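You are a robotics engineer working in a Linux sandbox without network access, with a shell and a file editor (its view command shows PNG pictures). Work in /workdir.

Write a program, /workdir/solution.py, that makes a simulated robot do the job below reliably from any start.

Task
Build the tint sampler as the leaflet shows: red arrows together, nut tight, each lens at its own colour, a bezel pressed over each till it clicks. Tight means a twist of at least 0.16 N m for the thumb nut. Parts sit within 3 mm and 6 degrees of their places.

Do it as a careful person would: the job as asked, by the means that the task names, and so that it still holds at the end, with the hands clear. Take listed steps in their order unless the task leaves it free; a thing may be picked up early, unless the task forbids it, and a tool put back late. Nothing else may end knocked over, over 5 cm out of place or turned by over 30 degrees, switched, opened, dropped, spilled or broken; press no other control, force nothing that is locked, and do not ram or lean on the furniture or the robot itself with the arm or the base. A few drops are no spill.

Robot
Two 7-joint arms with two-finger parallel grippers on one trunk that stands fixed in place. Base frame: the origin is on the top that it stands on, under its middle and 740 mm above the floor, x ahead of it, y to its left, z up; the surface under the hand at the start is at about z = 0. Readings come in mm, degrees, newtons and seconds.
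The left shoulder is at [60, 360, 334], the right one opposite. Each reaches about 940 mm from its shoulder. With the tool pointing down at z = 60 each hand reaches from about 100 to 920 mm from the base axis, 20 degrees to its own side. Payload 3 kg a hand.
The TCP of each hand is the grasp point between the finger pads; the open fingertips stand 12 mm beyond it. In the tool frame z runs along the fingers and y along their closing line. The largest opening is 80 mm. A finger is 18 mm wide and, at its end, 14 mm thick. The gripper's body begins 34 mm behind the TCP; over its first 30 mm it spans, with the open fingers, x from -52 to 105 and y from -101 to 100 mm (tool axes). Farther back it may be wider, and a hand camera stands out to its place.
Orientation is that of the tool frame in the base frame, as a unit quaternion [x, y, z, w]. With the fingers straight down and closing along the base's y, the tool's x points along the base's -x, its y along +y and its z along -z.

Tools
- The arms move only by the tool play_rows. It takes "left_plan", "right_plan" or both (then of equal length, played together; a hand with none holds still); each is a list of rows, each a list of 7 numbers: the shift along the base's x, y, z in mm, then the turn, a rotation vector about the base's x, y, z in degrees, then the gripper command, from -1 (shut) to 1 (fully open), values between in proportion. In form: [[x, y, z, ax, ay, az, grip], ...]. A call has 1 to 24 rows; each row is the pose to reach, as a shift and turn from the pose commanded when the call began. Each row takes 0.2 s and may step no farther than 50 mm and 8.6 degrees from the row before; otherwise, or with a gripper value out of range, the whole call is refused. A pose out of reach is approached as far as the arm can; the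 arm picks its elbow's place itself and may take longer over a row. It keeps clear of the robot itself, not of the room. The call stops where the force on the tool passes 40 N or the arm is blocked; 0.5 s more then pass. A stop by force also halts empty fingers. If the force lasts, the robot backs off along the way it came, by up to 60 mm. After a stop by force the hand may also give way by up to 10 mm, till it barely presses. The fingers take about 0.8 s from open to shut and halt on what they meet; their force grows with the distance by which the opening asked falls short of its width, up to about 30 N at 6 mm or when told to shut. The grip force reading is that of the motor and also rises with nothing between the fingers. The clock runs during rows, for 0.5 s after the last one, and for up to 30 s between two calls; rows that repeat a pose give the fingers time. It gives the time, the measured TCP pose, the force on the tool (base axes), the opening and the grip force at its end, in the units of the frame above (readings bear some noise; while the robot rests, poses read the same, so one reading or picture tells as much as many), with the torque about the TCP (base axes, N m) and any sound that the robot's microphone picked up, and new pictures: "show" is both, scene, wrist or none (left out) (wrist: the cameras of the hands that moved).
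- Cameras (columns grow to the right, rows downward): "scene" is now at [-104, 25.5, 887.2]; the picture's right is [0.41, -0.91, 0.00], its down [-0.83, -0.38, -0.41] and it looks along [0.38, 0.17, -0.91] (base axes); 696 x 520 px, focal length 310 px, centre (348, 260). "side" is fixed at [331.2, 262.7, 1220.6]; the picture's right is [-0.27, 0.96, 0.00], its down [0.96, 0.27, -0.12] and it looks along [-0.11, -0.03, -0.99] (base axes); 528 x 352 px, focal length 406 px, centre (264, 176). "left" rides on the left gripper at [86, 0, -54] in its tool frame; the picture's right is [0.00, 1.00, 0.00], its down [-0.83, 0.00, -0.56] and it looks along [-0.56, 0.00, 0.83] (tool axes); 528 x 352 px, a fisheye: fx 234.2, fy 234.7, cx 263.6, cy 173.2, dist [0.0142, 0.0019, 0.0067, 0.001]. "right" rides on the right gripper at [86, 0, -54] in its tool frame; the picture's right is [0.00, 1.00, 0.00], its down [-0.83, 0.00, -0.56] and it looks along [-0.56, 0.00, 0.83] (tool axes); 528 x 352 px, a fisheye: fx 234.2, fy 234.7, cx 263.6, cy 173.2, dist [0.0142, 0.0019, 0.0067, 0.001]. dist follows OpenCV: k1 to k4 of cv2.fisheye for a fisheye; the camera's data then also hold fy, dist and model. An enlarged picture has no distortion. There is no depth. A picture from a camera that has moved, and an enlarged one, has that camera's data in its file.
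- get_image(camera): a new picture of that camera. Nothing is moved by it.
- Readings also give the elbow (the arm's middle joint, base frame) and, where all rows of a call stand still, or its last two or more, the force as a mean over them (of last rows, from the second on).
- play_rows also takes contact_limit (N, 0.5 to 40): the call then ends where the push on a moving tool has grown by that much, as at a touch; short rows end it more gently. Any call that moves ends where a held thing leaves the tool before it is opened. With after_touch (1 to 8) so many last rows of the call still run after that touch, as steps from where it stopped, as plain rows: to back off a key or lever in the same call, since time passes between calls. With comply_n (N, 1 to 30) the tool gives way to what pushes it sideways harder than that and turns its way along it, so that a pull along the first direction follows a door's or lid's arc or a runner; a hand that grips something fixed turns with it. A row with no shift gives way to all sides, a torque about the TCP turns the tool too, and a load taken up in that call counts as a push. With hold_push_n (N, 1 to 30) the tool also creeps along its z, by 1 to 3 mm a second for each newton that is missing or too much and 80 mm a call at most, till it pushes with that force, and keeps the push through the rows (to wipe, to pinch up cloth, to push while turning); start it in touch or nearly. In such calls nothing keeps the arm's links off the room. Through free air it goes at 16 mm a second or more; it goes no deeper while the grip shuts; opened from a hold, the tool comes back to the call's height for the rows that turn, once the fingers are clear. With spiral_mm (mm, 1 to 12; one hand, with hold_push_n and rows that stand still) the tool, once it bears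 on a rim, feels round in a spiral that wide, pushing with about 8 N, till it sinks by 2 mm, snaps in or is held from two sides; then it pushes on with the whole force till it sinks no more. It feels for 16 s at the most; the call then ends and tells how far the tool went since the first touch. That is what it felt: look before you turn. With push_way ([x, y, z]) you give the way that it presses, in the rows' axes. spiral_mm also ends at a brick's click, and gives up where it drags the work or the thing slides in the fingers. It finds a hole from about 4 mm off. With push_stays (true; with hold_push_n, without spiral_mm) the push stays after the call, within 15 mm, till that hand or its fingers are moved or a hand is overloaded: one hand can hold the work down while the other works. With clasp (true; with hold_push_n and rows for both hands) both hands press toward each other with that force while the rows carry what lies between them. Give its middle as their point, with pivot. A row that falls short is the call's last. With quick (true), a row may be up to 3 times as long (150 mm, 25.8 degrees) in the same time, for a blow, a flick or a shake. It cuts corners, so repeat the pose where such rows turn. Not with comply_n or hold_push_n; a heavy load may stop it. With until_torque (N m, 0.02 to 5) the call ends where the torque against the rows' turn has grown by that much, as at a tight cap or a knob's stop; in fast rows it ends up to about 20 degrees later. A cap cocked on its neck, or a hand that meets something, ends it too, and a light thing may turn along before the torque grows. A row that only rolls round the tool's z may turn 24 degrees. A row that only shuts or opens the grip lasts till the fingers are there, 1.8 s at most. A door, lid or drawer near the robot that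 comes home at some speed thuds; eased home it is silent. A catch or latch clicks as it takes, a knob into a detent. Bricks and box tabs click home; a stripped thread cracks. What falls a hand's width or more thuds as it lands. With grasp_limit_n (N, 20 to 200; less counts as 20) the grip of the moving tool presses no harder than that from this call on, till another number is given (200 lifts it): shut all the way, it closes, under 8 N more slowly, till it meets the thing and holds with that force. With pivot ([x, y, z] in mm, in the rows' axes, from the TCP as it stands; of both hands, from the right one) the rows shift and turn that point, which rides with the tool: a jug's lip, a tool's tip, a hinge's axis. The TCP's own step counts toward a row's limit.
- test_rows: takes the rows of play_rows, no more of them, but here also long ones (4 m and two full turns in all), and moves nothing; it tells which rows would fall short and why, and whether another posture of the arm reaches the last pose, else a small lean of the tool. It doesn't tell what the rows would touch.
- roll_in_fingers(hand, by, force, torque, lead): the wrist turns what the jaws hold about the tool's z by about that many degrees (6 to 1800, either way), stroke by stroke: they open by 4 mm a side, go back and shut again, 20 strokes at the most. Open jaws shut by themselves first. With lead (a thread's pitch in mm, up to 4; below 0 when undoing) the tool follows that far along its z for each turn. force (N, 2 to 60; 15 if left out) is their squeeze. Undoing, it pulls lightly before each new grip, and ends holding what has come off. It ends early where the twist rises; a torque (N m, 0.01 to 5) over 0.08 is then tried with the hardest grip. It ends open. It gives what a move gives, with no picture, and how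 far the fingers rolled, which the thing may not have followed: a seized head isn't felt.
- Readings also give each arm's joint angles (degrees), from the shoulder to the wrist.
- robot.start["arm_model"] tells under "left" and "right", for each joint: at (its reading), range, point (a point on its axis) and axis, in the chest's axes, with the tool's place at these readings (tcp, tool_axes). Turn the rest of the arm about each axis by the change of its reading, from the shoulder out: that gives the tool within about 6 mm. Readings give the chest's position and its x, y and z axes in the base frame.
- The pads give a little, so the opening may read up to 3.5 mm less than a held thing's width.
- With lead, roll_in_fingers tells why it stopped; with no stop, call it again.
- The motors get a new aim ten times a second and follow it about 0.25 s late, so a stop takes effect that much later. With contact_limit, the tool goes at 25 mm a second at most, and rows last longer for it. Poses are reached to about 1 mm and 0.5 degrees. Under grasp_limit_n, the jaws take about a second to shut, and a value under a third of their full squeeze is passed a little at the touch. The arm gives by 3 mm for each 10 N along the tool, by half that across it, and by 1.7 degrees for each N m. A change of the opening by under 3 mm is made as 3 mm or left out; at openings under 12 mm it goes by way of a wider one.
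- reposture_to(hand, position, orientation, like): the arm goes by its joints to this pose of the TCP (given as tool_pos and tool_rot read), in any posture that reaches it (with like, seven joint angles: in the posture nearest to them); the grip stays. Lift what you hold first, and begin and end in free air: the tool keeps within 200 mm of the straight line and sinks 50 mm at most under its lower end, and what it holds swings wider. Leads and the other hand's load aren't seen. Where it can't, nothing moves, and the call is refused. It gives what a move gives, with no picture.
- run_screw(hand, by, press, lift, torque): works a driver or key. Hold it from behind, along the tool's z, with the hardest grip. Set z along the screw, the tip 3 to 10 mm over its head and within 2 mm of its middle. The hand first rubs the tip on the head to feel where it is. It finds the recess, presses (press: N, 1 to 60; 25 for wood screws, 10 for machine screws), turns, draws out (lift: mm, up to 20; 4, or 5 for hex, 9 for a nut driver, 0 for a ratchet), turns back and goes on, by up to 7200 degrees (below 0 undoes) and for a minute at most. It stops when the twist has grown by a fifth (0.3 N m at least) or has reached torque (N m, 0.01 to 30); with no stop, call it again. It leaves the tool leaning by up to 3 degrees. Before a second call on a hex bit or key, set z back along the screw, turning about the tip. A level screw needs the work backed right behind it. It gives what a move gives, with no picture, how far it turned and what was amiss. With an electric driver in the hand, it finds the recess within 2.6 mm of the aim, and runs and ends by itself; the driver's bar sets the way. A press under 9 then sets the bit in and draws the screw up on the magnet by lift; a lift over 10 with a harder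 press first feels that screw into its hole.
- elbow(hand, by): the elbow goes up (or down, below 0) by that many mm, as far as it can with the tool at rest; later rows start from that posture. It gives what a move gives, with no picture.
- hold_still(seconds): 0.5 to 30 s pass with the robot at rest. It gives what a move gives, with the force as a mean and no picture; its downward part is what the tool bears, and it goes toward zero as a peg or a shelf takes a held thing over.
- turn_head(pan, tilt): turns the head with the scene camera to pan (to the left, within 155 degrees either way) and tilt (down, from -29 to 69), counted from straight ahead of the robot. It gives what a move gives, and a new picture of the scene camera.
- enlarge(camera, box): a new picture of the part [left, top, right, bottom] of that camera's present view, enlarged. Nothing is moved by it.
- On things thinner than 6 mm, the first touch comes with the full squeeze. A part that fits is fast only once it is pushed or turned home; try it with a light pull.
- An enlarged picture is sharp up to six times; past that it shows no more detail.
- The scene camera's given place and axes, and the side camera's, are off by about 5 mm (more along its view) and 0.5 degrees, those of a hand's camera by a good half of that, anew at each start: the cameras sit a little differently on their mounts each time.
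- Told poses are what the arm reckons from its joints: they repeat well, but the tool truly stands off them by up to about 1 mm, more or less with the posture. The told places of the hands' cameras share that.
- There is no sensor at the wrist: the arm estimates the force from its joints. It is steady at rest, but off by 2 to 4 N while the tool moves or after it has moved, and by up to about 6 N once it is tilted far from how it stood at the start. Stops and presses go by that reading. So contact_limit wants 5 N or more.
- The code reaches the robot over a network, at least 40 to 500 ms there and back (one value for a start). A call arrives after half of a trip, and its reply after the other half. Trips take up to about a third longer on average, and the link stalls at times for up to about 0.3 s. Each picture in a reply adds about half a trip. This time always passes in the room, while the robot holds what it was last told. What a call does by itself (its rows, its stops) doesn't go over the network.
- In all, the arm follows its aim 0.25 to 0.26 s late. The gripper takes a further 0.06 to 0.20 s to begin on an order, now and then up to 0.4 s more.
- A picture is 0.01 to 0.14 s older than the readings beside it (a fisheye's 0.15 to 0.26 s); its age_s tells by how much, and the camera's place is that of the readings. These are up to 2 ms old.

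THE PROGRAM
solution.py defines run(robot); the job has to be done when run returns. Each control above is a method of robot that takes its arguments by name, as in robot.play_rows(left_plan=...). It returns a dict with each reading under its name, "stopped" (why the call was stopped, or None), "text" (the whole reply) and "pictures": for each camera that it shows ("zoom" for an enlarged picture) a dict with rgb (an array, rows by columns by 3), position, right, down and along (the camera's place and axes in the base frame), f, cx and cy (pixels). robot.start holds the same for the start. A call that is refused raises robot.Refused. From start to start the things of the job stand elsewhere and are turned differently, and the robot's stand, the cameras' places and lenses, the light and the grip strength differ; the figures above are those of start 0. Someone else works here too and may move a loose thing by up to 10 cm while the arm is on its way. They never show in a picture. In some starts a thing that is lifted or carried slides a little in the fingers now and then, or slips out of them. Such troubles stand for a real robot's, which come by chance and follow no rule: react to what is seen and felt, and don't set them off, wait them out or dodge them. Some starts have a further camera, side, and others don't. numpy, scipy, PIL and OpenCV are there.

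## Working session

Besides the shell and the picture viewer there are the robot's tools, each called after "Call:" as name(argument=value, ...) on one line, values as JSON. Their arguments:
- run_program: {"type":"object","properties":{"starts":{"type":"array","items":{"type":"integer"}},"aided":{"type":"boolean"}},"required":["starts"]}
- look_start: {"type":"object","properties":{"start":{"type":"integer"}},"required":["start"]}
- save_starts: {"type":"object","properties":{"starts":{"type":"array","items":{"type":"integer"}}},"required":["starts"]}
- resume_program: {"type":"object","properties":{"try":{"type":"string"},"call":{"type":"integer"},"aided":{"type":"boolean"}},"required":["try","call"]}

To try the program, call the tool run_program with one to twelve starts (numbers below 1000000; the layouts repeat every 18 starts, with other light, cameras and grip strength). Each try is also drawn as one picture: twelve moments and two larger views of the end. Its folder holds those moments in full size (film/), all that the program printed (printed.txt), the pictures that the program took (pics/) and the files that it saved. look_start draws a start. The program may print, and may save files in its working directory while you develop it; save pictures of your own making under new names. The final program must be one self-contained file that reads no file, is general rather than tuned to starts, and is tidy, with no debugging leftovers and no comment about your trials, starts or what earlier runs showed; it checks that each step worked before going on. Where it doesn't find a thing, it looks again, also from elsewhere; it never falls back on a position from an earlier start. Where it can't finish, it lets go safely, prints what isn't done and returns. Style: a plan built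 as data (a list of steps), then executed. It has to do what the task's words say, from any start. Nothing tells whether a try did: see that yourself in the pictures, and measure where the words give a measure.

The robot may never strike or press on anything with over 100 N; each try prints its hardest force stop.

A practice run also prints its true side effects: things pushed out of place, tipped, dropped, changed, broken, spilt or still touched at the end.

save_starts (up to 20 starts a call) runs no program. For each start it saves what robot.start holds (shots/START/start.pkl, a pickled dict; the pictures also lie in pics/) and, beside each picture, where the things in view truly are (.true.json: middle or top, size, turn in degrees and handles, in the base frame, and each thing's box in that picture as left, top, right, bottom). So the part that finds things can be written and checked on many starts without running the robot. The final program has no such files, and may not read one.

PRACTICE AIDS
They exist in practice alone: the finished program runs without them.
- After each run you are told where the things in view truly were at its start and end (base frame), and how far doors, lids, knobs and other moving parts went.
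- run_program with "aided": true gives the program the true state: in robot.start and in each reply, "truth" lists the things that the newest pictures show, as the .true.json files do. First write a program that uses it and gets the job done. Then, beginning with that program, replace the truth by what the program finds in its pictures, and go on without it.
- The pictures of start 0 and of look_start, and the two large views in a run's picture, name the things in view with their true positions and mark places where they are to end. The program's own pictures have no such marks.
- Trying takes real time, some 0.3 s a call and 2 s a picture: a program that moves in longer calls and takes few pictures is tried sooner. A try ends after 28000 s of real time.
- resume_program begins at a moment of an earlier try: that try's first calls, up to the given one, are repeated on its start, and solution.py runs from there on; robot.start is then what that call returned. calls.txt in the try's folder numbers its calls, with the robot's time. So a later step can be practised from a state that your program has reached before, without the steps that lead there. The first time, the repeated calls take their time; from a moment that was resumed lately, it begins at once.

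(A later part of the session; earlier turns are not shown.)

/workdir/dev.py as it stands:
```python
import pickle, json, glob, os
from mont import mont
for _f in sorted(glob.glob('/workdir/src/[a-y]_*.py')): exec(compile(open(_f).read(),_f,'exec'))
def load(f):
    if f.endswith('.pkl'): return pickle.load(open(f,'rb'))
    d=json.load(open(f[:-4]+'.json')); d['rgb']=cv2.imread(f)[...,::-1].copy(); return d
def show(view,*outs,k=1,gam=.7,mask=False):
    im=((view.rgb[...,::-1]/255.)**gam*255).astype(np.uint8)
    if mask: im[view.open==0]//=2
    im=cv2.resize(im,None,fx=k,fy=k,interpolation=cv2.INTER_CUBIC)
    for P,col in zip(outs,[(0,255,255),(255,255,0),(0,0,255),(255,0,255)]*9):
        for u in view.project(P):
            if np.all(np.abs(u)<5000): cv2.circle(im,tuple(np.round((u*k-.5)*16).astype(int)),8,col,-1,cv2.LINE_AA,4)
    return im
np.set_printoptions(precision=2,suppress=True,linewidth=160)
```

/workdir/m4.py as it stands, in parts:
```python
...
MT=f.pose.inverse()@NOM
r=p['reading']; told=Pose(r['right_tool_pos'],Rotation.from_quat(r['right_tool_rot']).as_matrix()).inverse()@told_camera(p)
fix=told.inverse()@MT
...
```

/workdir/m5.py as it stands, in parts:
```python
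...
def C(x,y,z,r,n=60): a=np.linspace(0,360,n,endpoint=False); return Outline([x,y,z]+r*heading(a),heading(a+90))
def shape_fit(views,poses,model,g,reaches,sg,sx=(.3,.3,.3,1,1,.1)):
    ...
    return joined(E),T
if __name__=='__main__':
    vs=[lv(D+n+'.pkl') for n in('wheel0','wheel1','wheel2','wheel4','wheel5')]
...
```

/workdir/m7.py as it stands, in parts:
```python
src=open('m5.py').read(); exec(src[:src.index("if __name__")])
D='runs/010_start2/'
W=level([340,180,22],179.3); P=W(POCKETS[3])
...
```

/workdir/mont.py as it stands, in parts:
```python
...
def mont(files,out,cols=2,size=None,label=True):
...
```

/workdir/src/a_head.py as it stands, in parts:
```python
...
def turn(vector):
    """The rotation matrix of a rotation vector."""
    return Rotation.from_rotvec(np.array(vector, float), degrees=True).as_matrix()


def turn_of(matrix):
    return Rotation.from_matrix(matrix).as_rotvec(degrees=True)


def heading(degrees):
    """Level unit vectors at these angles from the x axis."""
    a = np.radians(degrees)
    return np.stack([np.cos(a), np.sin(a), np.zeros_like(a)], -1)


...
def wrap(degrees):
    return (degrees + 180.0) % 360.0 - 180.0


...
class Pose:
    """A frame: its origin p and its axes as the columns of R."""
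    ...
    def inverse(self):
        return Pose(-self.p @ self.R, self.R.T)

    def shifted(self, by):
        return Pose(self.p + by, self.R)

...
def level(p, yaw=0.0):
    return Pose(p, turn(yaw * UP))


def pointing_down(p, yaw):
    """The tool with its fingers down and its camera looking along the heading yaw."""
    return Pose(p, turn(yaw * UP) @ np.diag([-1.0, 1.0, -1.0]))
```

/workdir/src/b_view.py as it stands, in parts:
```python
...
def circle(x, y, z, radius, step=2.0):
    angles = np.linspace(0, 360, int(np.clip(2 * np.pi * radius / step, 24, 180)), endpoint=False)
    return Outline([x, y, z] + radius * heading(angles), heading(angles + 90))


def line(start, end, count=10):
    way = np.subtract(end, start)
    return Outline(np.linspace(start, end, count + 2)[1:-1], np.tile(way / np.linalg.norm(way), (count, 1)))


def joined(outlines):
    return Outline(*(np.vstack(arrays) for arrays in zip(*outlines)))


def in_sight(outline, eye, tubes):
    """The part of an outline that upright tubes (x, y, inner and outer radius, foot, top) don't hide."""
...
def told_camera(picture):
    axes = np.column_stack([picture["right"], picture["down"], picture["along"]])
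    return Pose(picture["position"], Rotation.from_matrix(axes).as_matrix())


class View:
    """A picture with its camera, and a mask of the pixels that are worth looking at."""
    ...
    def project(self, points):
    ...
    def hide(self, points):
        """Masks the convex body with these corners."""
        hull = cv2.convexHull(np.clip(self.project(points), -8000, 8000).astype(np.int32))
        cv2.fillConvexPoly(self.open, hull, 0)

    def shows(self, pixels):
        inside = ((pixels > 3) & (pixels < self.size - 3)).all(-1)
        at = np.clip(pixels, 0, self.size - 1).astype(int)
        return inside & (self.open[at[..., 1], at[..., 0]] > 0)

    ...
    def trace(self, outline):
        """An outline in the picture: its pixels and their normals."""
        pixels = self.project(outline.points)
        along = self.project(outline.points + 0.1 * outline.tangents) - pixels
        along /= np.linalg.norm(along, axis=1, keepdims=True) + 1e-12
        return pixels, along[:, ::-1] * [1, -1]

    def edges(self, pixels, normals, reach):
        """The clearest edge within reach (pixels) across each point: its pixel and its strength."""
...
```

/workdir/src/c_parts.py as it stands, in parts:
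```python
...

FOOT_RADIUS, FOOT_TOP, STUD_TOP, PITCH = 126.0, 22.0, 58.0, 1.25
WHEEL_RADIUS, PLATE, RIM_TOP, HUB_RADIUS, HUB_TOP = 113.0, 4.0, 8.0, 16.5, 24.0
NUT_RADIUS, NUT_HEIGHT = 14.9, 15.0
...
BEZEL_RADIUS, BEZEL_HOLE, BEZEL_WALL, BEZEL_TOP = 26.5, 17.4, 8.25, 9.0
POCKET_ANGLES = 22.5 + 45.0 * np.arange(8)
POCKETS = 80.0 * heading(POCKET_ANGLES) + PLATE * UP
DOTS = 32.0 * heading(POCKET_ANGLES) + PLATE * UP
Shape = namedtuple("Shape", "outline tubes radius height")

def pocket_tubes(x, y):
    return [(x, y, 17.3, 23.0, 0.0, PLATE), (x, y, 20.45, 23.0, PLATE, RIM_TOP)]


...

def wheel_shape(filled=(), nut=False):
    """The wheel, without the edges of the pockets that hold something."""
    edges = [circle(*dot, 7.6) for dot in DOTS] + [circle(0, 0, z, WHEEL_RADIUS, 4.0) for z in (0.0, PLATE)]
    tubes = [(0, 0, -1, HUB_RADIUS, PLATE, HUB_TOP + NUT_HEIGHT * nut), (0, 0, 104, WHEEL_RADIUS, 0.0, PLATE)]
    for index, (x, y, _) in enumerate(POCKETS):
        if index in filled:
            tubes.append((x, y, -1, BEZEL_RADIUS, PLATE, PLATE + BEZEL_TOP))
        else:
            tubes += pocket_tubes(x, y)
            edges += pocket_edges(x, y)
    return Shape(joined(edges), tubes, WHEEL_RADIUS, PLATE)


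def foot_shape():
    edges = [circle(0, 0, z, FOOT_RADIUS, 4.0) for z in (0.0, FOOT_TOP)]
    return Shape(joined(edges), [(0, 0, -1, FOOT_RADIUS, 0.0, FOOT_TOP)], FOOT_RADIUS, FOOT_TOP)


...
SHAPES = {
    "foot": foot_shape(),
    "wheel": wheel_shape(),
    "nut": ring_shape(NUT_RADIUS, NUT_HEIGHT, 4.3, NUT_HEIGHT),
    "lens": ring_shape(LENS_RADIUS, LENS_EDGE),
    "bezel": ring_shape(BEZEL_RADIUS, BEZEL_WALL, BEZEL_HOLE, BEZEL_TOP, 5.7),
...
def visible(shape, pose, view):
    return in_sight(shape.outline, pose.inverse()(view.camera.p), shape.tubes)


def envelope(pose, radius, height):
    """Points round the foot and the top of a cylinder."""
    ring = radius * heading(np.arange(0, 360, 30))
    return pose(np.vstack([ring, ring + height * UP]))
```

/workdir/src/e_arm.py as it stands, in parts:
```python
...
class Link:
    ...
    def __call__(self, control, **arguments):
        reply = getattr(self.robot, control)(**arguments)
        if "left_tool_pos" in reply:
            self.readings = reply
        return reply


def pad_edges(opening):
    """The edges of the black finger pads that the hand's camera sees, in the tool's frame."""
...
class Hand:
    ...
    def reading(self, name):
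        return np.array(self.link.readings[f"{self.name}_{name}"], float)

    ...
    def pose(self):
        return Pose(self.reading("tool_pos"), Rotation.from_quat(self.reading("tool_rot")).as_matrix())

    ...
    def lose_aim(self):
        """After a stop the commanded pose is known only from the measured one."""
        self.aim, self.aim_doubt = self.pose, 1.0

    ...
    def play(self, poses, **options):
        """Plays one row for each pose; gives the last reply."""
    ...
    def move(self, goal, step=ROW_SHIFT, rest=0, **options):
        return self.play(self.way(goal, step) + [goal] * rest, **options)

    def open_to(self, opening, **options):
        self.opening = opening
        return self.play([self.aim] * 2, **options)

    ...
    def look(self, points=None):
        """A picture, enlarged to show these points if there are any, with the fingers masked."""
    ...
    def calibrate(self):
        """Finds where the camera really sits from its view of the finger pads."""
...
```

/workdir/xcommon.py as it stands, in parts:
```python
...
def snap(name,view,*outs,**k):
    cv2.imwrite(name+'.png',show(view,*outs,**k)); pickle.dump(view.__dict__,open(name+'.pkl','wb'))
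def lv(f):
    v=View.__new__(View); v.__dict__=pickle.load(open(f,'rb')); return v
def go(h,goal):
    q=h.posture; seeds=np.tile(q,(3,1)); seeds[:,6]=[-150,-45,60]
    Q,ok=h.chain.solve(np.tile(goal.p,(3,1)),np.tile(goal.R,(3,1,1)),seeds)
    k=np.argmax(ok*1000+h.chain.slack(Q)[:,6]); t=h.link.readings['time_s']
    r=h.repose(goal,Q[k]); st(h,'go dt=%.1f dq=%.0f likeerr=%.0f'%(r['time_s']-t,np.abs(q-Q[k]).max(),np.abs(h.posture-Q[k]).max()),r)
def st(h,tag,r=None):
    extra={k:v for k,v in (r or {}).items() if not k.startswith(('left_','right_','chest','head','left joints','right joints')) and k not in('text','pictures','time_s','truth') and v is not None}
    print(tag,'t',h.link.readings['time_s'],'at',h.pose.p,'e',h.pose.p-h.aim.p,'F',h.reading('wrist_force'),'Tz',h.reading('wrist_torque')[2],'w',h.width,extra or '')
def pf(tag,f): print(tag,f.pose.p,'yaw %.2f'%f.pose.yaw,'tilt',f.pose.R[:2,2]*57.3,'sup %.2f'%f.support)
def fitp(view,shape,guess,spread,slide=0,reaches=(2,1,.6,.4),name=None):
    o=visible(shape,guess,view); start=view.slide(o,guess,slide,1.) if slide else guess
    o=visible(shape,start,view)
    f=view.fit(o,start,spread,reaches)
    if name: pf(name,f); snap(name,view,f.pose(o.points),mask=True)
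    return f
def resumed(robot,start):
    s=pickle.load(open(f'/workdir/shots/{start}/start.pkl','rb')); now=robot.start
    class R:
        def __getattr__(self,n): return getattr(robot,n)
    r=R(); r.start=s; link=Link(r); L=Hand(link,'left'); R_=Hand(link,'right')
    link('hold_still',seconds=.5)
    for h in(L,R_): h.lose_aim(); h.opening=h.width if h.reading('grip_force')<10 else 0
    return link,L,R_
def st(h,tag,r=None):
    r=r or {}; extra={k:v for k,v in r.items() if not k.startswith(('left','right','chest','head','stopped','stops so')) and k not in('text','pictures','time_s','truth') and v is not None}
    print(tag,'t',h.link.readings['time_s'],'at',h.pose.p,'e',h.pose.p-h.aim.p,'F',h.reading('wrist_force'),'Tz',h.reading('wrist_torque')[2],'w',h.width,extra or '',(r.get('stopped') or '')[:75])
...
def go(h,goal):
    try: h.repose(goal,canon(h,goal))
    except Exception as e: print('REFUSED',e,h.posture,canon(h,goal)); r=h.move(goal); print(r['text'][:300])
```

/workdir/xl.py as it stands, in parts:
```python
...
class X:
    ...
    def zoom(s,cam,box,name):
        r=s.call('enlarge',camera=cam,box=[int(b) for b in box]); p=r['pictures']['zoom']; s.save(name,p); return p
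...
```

View /workdir/v/q.png

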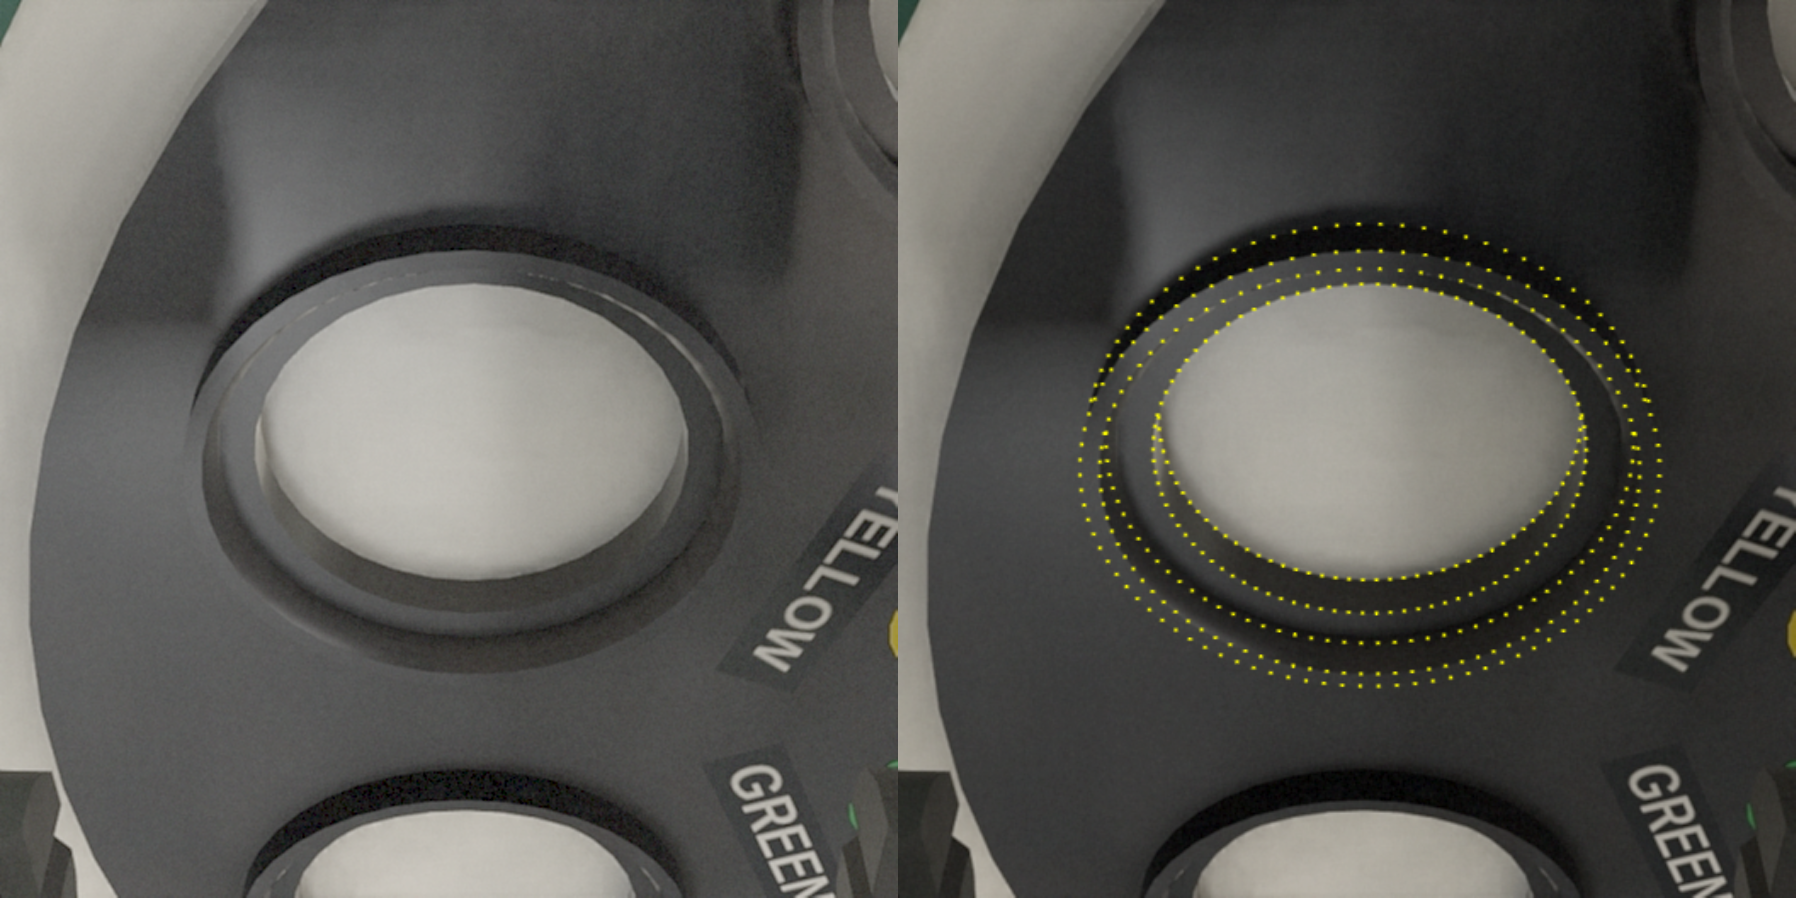

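```bash
cd /workdir; cat > m8.py <<'EOF'
src=open('m5.py').read(); exec(src[:src.index("if __name__")])
D='runs/010_start2/'
names=[f'{t}{i}' for t in 'wp' for i in range(4)]
vs=[lv(D+n+'.pkl') for n in names]
def model(g):
    rd,rdot,R,rh,rw,rf=g; E=[C(0,0,4,rw,150),C(0,0,0,rw,150),C(0,0,0,rf,150)]; T=[(0,0,-1,16.5,4,39),(0,0,106,rw,0,4)]
    for h in heading(POCKET_ANGLES):
        x,y=R*h[:2]; E+=[C(*(rd*h[:2]),4.05,rdot,24),C(x,y,0,rh,60),C(x,y,4,rh,60)]; T+=[(x,y,rh,23,0,4),(x,y,20.5,23,4,7.5)]
    return joined(E),T
g=np.array([32,7.65,80,17.4,113,126.]); W=level([340,180,22],179.3)
# free pose for each view first
def wins(o,eye,T):
    idx=in_sight(Outline(o.points,np.arange(len(o.points))),eye,T).tangents
    return idx
ps=[]
for v,n in zip(vs,names):
    o,T=model(g); sh=Shape(o,T,113,4)
    f=fitp(v,sh,W,[3,3,3,.6,.6,1],4,(3,2,1,.6,.4)); ps.append(f.pose); pf(n,f)
ims=shape_fit(vs,ps,model,g,[1.5,1,.7,.5,.4],np.array([1,1,1,1,.001,1.]),sx=(.05,.05,.05,.05,.05,.05))
mont([ims[0],ims[1],ims[4],ims[5]],'v/a.png',2,800)
EOF
python3 m8.py
```

```text
w0 [338.87 180.46  22.54] yaw 179.01 tilt [ 0.37 -0.19] sup 0.67
w1 [340.42 177.7   22.94] yaw 179.01 tilt [0.09 0.24] sup 0.77
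w2 [343.   179.51  22.6 ] yaw 178.99 tilt [-0.22 -0.13] sup 0.70
w3 [341.42 182.04  22.53] yaw 179.07 tilt [ 0.03 -0.53] sup 0.74
p0 [339.25 180.34  23.69] yaw 178.74 tilt [-0.01 -0.16] sup 0.57
p1 [340.55 177.92  23.48] yaw 179.11 tilt [-0.03 -0.27] sup 0.79
p2 [342.36 179.11  23.09] yaw 179.16 tilt [-0.04 -0.04] sup 0.75
p3 [341.18 181.23  23.44] yaw 179.20 tilt [-0.01 -0.15] sup 0.64
g [ 32.06   7.69  80.16  17.61 113.   125.92] 0.24266772851701157
    [338.99 180.44  22.81] [-0.01 -0.08  0.02]
    [340.45 177.76  23.13] [ 0.02 -0.02  0.03]
    [342.84 179.48  22.87] [-0.03  0.12  0.07]
    [341.46 181.99  22.71] [-0.03 -0.01 -0.04]
    [339.48 179.92  23.44] [-0.04 -0.35  0.37]
    [340.53 177.95  23.49] [ 0.74 -0.23 -0.05]
    [342.28 179.24  23.08] [-0.41  0.04 -0.19]
    [341.2  180.88  22.61] [-0.2   0.06 -0.25]
```

View /workdir/v/a.png

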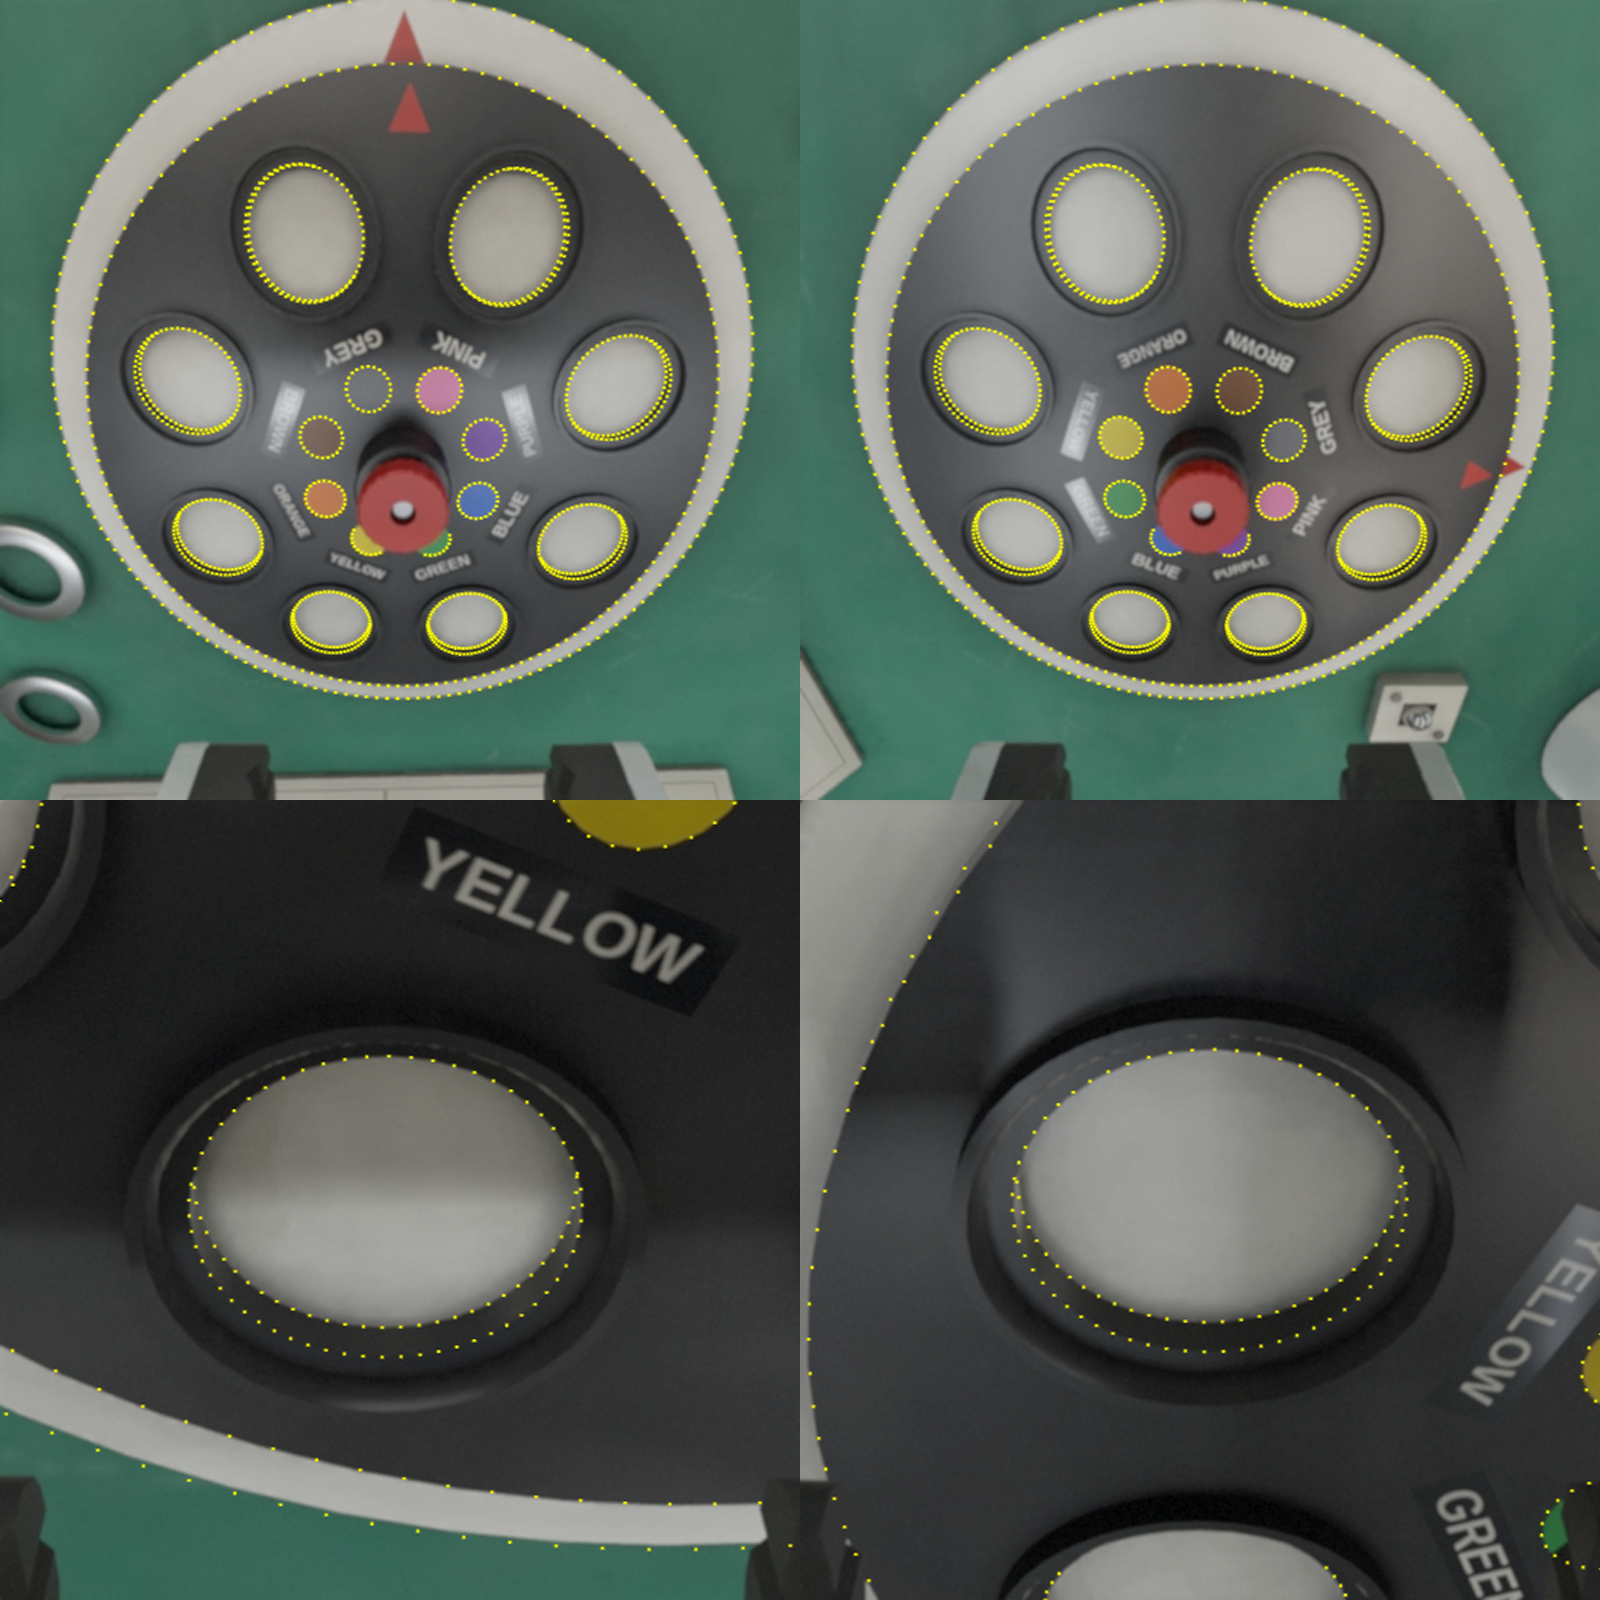

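```bash
cd /workdir; ls runs/010_start2/pics | grep png | tr '\n' ' '; cat > m9.py <<'EOF'
src=open('m8.py').read(); exec(src[:src.index("ps=[]")])
g=np.array([32,7.68,80,17.57,112.8,125.7]); o,T=model(g); sh=Shape(o,T,113,4)
s=load('shots/2/start.pkl')
def told(n): 
    return Pose(s[n+'_tool_pos'],Rotation.from_quat(s[n+'_tool_rot']).as_matrix()).inverse()@told_camera(s['pictures'][n])
res_m={}
for hand,names in (('left',[f'{t}{i}' for t in 'wp' for i in range(4)]),('right',[f'q{i}' for i in range(4)])):
    vs=[lv(D+n+'.pkl') for n in names]; obs=[]
    for v,n in zip(vs,names):
        f=fitp(v,sh,W,[3,3,3,.6,.6,1],4,(3,2,1,.6,.4)); pf(n,f)
        ol=visible(sh,f.pose,v); P=f.pose(ol.points); U,N=v.trace(Outline(P,ol.tangents@f.pose.R.T)); E,st_=v.edges(U,N,np.full(len(P),1.5)); ok=(st_>.02)&v.shows(U)
        obs.append((ol.points[ok],E[ok],N[ok]))
    m0=vs[0].tool.inverse()@vs[0].camera
    def res(q):
        m=Pose(q[:3],turn(q[3:6]))@m0; w=W@Pose(q[6:9],turn(q[9:12])); out=[]
        for k,(v,(P,E,N)) in enumerate(zip(vs,obs)):
            e=q[12+6*k:18+6*k]; v.camera=v.tool@Pose(e[:3],turn(e[3:]))@m; out.append(((v.project(w(P))-E)*N).sum(1)); out.append(e/np.array([.1,.1,.1,.03,.03,.03]))
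        return np.concatenate(out+[q[2:3]*10,q[5:6]*3,q[9:11]*10])
    r=least_squares(res,np.zeros(12+6*len(vs)),loss='soft_l1',f_scale=.5); q=r.x
    m=Pose(q[:3],turn(q[3:6]))@m0
    print(hand,'corr',q[:6],'wheel',(W@Pose(q[6:9],turn(q[9:12]))).p,q[9:12],'mount',m.p,'told',told(hand).p,'rot vs told',turn_of(m.R@told(hand).R.T),'cal rot vs told',turn_of(m0.R@told(hand).R.T)); print(q[12:].reshape(-1,6))
EOF
python3 m9.py
```

```text
106_zoom.png 111_zoom.png 114_zoom.png 118_zoom.png 121_zoom.png 125_zoom.png 128_zoom.png 133_zoom.png 138_zoom.png 142_zoom.png 149_zoom.png 152_zoom.png 157_zoom.png 161_zoom.png 166_zoom.png w0 [338.83 180.44  23.13] yaw 179.02 tilt [ 0.41 -0.18] sup 0.87
w1 [340.46 177.6   23.47] yaw 179.04 tilt [0.1  0.23] sup 0.92
w2 [343.   179.49  23.18] yaw 179.06 tilt [-0.32 -0.15] sup 0.88
w3 [341.45 182.16  23.06] yaw 179.03 tilt [ 0.04 -0.52] sup 0.90
p0 [339.58 179.88  23.33] yaw 179.10 tilt [ 0.23 -0.14] sup 0.75
p1 [340.64 177.82  23.36] yaw 179.16 tilt [0.09 0.27] sup 0.72
p2 [342.48 179.1   23.17] yaw 179.05 tilt [-0.03 -0.28] sup 0.80
p3 [341.36 180.93  22.67] yaw 178.93 tilt [-0.06 -0.24] sup 0.78
left corr [-1.26 -0.39  0.    0.02 -0.37  0.26] wheel [341.05 179.89  23.29] [-0.17 -0.06 -0.52] mount [ 83.1   -2.01 -53.69] told [ 84.9   -0.36 -53.7 ] rot vs told [ 0.04 -0.4   0.25] cal rot vs told [ 0.02 -0.04 -0.  ]
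[[-0.01 -0.07 -0.11  0.01 -0.01 -0.01]
 [-0.02 -0.09  0.19  0.03 -0.02 -0.  ]
 [ 0.23  0.02 -0.05 -0.01  0.01  0.01]
 [-0.03  0.01 -0.22 -0.01 -0.01 -0.01]
 [ 0.08  0.01  0.04 -0.    0.01  0.  ]
 [-0.01  0.18  0.24 -0.   -0.    0.01]
 [-0.23 -0.03  0.21 -0.01  0.04  0.  ]
 [ 0.02  0.03 -0.14  0.   -0.   -0.01]]
q0 [339.48 179.1   22.26] yaw 179.77 tilt [ 0.11 -0.03] sup 0.70
q1 [341.18 178.88  21.99] yaw 179.00 tilt [0.05 0.29] sup 0.71
q2 [342.43 179.67  22.42] yaw 179.39 tilt [ 0.18 -0.17] sup 0.69
q3 [340.87 180.99  21.41] yaw 179.26 tilt [ 0.06 -0.04] sup 0.74
right corr [-1.29 -0.01  0.   -0.08 -0.05  0.  ] wheel [340.98 179.77  22.23] [-0.01 -0.06 -0.01] mount [ 85.54   0.33 -53.19] told [ 84.31  -0.1  -53.73] rot vs told [-0.04 -0.01 -0.01] cal rot vs told [ 0.03  0.04 -0.02]
[[ 0.01  0.    0.04  0.    0.01  0.02]
 [ 0.05 -0.02 -0.03  0.   -0.02 -0.07]
 [-0.29 -0.03  0.11 -0.01  0.02  0.03]
 [ 0.01  0.06 -0.68  0.   -0.01 -0.02]]
```

```bash
cd /workdir; cat > m10.py <<'EOF'
exec(open('/workdir/xcommon.py').read())
s=load('shots/2/start.pkl')
def told(n): 
    return Pose(s[n+'_tool_pos'],Rotation.from_quat(s[n+'_tool_rot']).as_matrix()).inverse()@told_camera(s['pictures'][n])
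v=View(load('runs/010_start2/pics/149_zoom.png')); v.tool=v.camera@told('right').inverse()
mr=pickle.load(open('runs/010_start2/mounts.pkl','rb'))[1]; v.camera=v.tool@Pose(mr['p'],mr['R'])
im=show(v,v.tool(pad_edges(49.8).points),k=3,gam=.45)
cv2.imwrite('v/a.png',im[400:1300])
EOF
python3 m10.py
```

```text
(no output)
```

View /workdir/v/a.png

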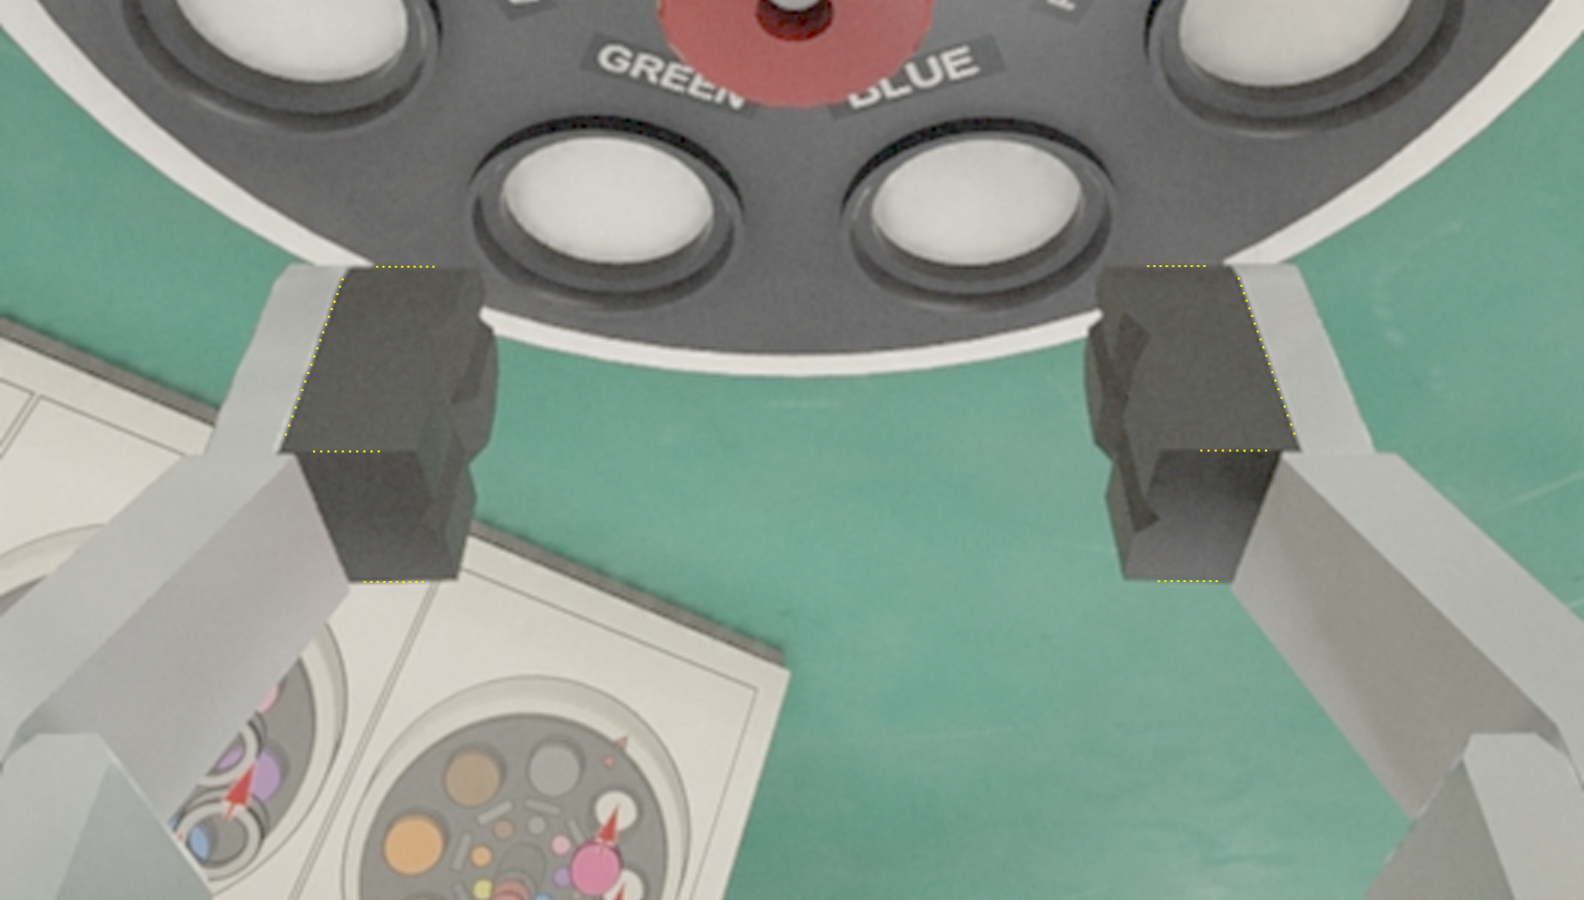

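```bash
cd /workdir; cat > m10.py <<'EOF'
exec(open('/workdir/xcommon.py').read())
s=load('shots/2/start.pkl')
def told(n): 
    return Pose(s[n+'_tool_pos'],Rotation.from_quat(s[n+'_tool_rot']).as_matrix()).inverse()@told_camera(s['pictures'][n])
def pe(opening,sm):
    edges = []
    for side in (-1, 1):
        inner, outer, seam = side * (opening / 2 + np.array([2.2, 7., sm]))
        edges += [line([x, inner, z], [x, outer, z]) for x, z in ((8.64, 8.5), (8.64, -6.55), (-8.64, -6.55))]
        edges.append(line([8.64, seam, -6], [8.64, seam, 8], 20))
    return joined(edges)
import glob
f6=sorted(glob.glob('runs/006_start2/pics/*zoom.png')); print(f6[:5])
for f,h,w in (('runs/010_start2/pics/149_zoom.png','right',50),('runs/010_start2/pics/106_zoom.png','left',49.6),(f6[0],'right',80),(f6[3],'left',80)):
  for sm in (9.33,8.75):
    v=View(load(f)); tool=v.camera@told(h).inverse()
    fits=[v.fit(pe(w,sm),tool,[3,3,3,.3,.3,.3],[2,1,.5,.3],tool.shifted(tool.R@sh)) for sh in box((-3,0,3),(-3,0,3),(-3,0,3))]
    b=max(fits,key=lambda f:f.support); print(h,w,sm,(b.pose.inverse()@v.camera).p,b.support)
EOF
python3 m10.py
```

```text
['runs/006_start2/pics/005_zoom.png', 'runs/006_start2/pics/006_zoom.png', 'runs/006_start2/pics/007_zoom.png', 'runs/006_start2/pics/012_zoom.png', 'runs/006_start2/pics/013_zoom.png']
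right 50 9.33 [ 86.89   0.41 -53.34] 1.0
right 50 8.75 [ 86.71   0.89 -53.22] 0.83
left 49.6 9.33 [ 83.7   -2.   -53.88] 0.67
left 49.6 8.75 [ 84.59  -2.98 -54.62] 0.65
right 80 9.33 [ 86.99   0.34 -53.33] 0.98
right 80 8.75 [ 86.12   0.26 -52.77] 0.92
left 80 9.33 [ 83.96  -2.04 -54.14] 0.89
left 80 8.75 [ 85.31  -0.65 -55.05] 0.84
```

```bash
cd /workdir; python3 - <<'EOF'
import re
s=open('src/e_arm.py').read()
s=s.replace("((8.64, 8.5), (8.64, -6.55), (-8.64, -6.55))","((7.4, 8.5), (7.4, -6.55), (-9.88, -6.55))").replace("line([8.64, seam, -6], [8.64, seam, 8], 20)","line([7.4, seam, -6], [7.4, seam, 8], 20)")
open('src/e_arm.py','w').write(s)
s=open('src/c_parts.py').read()
a=s.index('def pocket_tubes'); b=s.index('def foot_shape')
s=s[:a]+'''def wheel_shape(filled=(), nut=False):
    """The wheel, without the windows of the pockets that hold something."""
    edges = [circle(*dot, 7.68) for dot in DOTS] + [circle(0, 0, z, WHEEL_RADIUS, 4.0) for z in (0.0, PLATE)]
    tubes = [(0, 0, -1, HUB_RADIUS, PLATE, HUB_TOP + NUT_HEIGHT * nut), (0, 0, 104, WHEEL_RADIUS, 0.0, PLATE)]
    for index, (x, y, _) in enumerate(POCKETS):
        if index in filled:
            tubes.append((x, y, -1, BEZEL_RADIUS, PLATE, PLATE + BEZEL_TOP))
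        else:
            tubes += [(x, y, WINDOW, 23.0, 0.0, PLATE), (x, y, 20.5, 23.0, PLATE, RIM_TOP)]
            edges += [circle(x, y, z, WINDOW) for z in (0.0, PLATE)]
    return Shape(joined(edges), tubes, WHEEL_RADIUS, PLATE)


'''+s[b:]
s=s.replace("WHEEL_RADIUS, PLATE, RIM_TOP, HUB_RADIUS, HUB_TOP = 113.0, 4.0, 8.0, 16.5, 24.0","WHEEL_RADIUS, PLATE, WINDOW, RIM_TOP, HUB_RADIUS, HUB_TOP = 112.8, 4.0, 17.57, 7.5, 16.5, 24.0").replace("126.0, 22.0, 58.0","125.7, 22.0, 58.0")
open('src/c_parts.py','w').write(s)
EOF
cat > solution.py <<'EOF'
exec(open('/workdir/xcommon.py').read())
LENS={7:(300,-15),0:(300,-85),5:(296,-158),2:(301,-226),3:(238,-11),6:(230,-85),1:(227,-151),4:(227,-228)}
def run(robot):
    link,L,R=resumed(robot,2); h=R
    h.move(pointing_down([340,180,130],270)); h.open_to(80); h.play([h.aim]*2); print('cal',h.calibrate(),h.mount.p)
    W=level([341,179.8,22],179.1)
    W=fitp(h.look(envelope(W,100,10)),wheel_shape(nut=True),W,[3,3,3,.2,.2,1],0,(3,2,1,.6,.4),name='W').pose
    T=W(100*heading(180)+4*UP); h.opening=0
    h.move(pointing_down(T+45*UP,270),rest=3); W=fitp(h.look(envelope(level(T),70,10)),wheel_shape(nut=True),W,[3,3,3,.2,.2,1],0,(2,1,.6,.4),name='W2').pose
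    h.move(pointing_down(T+15*UP,270)); st(h,'touch',h.move(pointing_down(T+8*UP,270),.5,contact_limit=6)); print('tip over plate',h.pose.p[2]-W.p[2]-4)
    h.lose_aim(); h.move(pointing_down(T+90*UP,270))
    done=[]
    for k,off in ((3,(0,0)),(2,(1,0)),(1,(0,1)),(0,(2,0))):
        yaw=wrap(W.yaw+POCKET_ANGLES[k]+90); yaw=yaw if abs(wrap(yaw-60))<90 else wrap(yaw+180)
        lens=level([*LENS[k],20]); h.opening=54
        h.move(h.aim.shifted(0*UP)); go(h,pointing_down(lens.p+100*UP,yaw)); h.move(pointing_down(lens.p+45*UP,yaw),rest=2)
        lens=fitp(h.look(envelope(lens,30,6)),SHAPES['lens'],lens,[3,3,.7,.1,.1,.1],4,name=f'l{k}a').pose
        h.move(pointing_down(lens.p+(12+2.3)*UP,yaw),10,rest=1); st(h,'shut',h.open_to(0)); held=h.pose.inverse()@lens
        h.move(h.aim.shifted(80*UP)); P=W(POCKETS[k])
        go(h,pointing_down(P+90*UP,yaw)); h.move(level(P+28*UP,lens.yaw)@held.inverse(),rest=2)
        v=h.look(np.vstack([envelope(level(P),45,5),envelope(h.pose@held,24,6)]))
        f=fitp(v,SHAPES['lens'],v.tool@held,[1.5,1.5,.7,1,1,.1],name=f'l{k}b'); print(' held',held.p,(v.tool.inverse()@f.pose).p); held=v.tool.inverse()@f.pose
        v.hide(envelope(f.pose,21,6))
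        W=fitp(v,wheel_shape(done,True),W,[1.5,1.5,.7,.1,.1,.3],name=f'l{k}c').pose; P=W(POCKETS[k])
        t=P+h.aim.R@[*off,0]
        at=lambda z: Pose(t+z*UP-h.aim.R@held.p,h.aim.R)
        def rep(tag,r): 
            e=(h.pose(held.p)-P); print(' ',tag,'t',r['time_s'],'err(tool)',e@h.aim.R*[1,1,-1],'F',h.reading('wrist_force'),h.width,(r['stopped'] or '')[:30],r.get('sound'))
        rep('pre',h.move(at(6),8,rest=1))
        r=h.move(at(-1),.5,contact_limit=6); rep('ins',r)
        if h.pose(held.p)[2]-P[2]>2.6:
            r=h.play([h.aim]*2,hold_push_n=8,spiral_mm=3); rep('spiral',r); print(r['text'][:330].replace('\n',' '))
        snap(f'l{k}d',h.look(envelope(level(P),30,8)))
        h.open_to(46); h.move(h.aim.shifted(35*UP),rest=2); snap(f'l{k}e',h.look(envelope(level(P),32,8))); h.move(h.aim.shifted(50*UP)); done.append(k)
EOF
```

```text
(no output)
```

Call:
resume_program(try="010_start2", call=133)

```text
start 2: the program ran to its end; ended at 376 s after 80 calls; force stops 1, the hardest at 62 N; side effects: none; picture: runs/011_start2/film.png
truly, at the start (base frame, mm): sampler foot middle [340.0, 180.0, 29.0], turned -90.0 degrees; lens wheel middle [403.0, 507.0, 12.0], turned 179.0 degrees; tinted lens disc middle [300.0, -85.0, 23.0], turned -90.0 degrees; tinted lens disc middle [227.0, -151.0, 23.0], turned -88.0 degrees; tinted lens disc middle [301.0, -226.0, 23.0], turned -88.0 degrees; tinted lens disc middle [238.0, -11.0, 23.0], turned -113.0 degrees; tinted lens disc middle [227.0, -228.0, 23.0], turned -94.0 degrees; tinted lens disc middle [296.0, -158.0, 23.0], turned -81.0 degrees; tinted lens disc middle [230.0, -85.0, 23.0], turned -99.0 degrees; tinted lens disc middle [300.0, -15.0, 23.0], turned -90.0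 degrees; thumb nut middle [455.0, 336.0, 8.0], turned -85.0 degrees; bezel ring middle [399.0, 6.0, 5.0], turned -5.0 degrees; bezel ring middle [129.0, 68.0, 5.0], turned -114.0 degrees; bezel ring middle [401.0, -324.0, 5.0], turned 94.0 degrees; bezel ring middle [399.0, -107.0, 5.0], turned 165.0 degrees; bezel ring middle [490.0, -15.0, 5.0], turned 155.0 degrees
truly, at the end (base frame, mm): sampler foot middle [340.0, 180.0, 29.0], turned -90.0 degrees; lens wheel middle [340.0, 180.0, 34.0], turned -92.0 degrees; tinted lens disc middle [282.0, -98.0, 19.0], turned -83.0 degrees; tinted lens disc middle [307.0, 107.0, 29.0], turned -87.0 degrees; tinted lens disc middle [367.0, 105.0, 29.0], turned -89.0 degrees; tinted lens disc middle [413.0, 146.0, 29.0], turned -114.0 degrees; tinted lens disc middle [227.0, -228.0, 23.0], turned -94.0 degrees; tinted lens disc middle [296.0, -158.0, 23.0], turned -81.0 degrees; tinted lens disc middle [230.0, -85.0, 23.0], turned -99.0 degrees; tinted lens disc middle [301.0, -15.0, 23.0], turned -91.0 degrees; thumb nut middle [340.0, 180.0, 54.0], turned -101.0 degrees; bezel ring middle [399.0, 6.0, 5.0], turned -5.0 degrees; bezel ring middle [129.0, 68.0, 5.0], turned -114.0 degrees; bezel ring middle [401.0, -324.0, 5.0], turned 94.0 degrees; bezel ring middle [399.0, -107.0, 5.0], turned 165.0 degrees; bezel ring middle [490.0, -15.0, 5.0], turned 155.0 degrees
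.04 w 0.0  stopped in row 13 (right hand): the force on the tool changed by as much as
tip over plate 11.301575723219482
l3a [240.01 -10.74  20.49] yaw -0.00 tilt [0.01 0.01] sup 0.85
shut t 270.9 at [240.  -10.7  35. ] e [-0.01  0.04  0.21] F [0.  0.5 2.1] Tz 0.12 w 37.8  
l3b [415.73 147.82  55.  ] yaw -0.00 tilt [1.31 0.36] sup 0.77
 held [ 0.03 -0.02 14.51] [-0.59  0.15 14.15]
l3c [340.54 179.19  23.18] yaw 179.44 tilt [ 0.03 -0.2 ] sup 0.70
  pre t 278.0 err(tool) [-0.08 -0.02  5.92] F [-0.6 -0.2  0.7] 37.8  None
  ins t 281.6 err(tool) [-0.04  0.84  0.72] F [-3.2  1.9  3.8] 37.8  None
l2a [ 301.85 -225.93   20.96] yaw -0.00 tilt [ 0.01 -0.01] sup 0.87
shut t 296.2 at [ 302.  -225.7   35.1] e [ 0.15  0.23 -0.16] F [-0.2 -0.9  0.1] Tz 0.02 w 37.8  
l2b [370.05 104.05  55.51] yaw -0.02 tilt [ 0.22 -0.12] sup 0.85
 held [ 0.26 -0.18 14.14] [ 0.16 -0.33 13.77]
l2c [340.1  179.29  23.24] yaw 179.31 tilt [ 0.03 -0.2 ] sup 0.80
  pre t 306.0 err(tool) [0.89 0.   6.36] F [0.  0.5 0.4] 37.8  None
  ins t 309.5 err(tool) [1.   0.54 0.56] F [-1.3 -0.3  4.5] 37.8  None
l1a [ 227.64 -150.7    21.09] yaw -0.00 tilt [ 0.01 -0.02] sup 0.97
shut t 324.3 at [ 227.4 -150.5   35.1] e [-0.24  0.2  -0.29] F [0.5 0.3 1. ] Tz 0.02 w 37.8  
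l1b [309.03 106.04  54.93] yaw 0.21 tilt [-0.03 -0.24] sup 0.98
 held [-0.32 -0.14 14.01] [-0.62 -0.37 13.7 ]
l1c [339.75 180.23  23.22] yaw 178.91 tilt [ 0.02 -0.21] sup 0.71
  pre t 332.8 err(tool) [-0.09  1.11  5.93] F [-0.3  1.3  1.3] 37.8  None
  ins t 336.0 err(tool) [0.24 1.39 3.43] F [0.3 1.5 0.9] 37.8 stopped in row 13 (right hand) None
  spiral t 345.2 err(tool) [ 0.02 -1.96  0.75] F [0.1 1.3 2. ] 37.8 stopped in row 2 (right hand): None
time_s: 345.2 left_tool_pos: [149.8, 719.9, 329.6] left_tool_rot: [-0.574, 0.819, -0.001, 0.0] left_wrist_force: [0.2, 0.5, 0.4] left_mean force: [0.26, 0.38, 0.35] left_wrist_torque: [0.1, 0.13, 0.22] left_width: 49.9 left_grip_force: 0.1 left_joint angles: [-75.5, -31.4, -0.5, 149.8, -0.2, 61.6, -5.7] left_elbow: [36.1, 269.1,
l0a [301.58 -85.37  21.49] yaw -0.00 tilt [ 0.03 -0.01] sup 0.97
shut t 361.0 at [301.6 -85.1  36. ] e [0.02 0.27 0.21] F [0.6 0.2 1. ] Tz 0.08 w 37.8  
l0b [267.31 149.5   55.44] yaw -0.09 tilt [-0.4  -0.08] sup 0.22
 held [ 0.22  0.09 14.51] [-0.12  0.43 14.38]
l0c [340.78 180.63  22.93] yaw 178.77 tilt [ 0.02 -0.2 ] sup 0.49
  pre t 367.8 err(tool) [ 2.19 -0.14  5.56] F [-0.3  0.9  1.1] 0.0  None
  ins t 371.4 err(tool) [ 2.16  0.17 -1.14] F [-0.2  0.2  0.4] 0.0  None
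```

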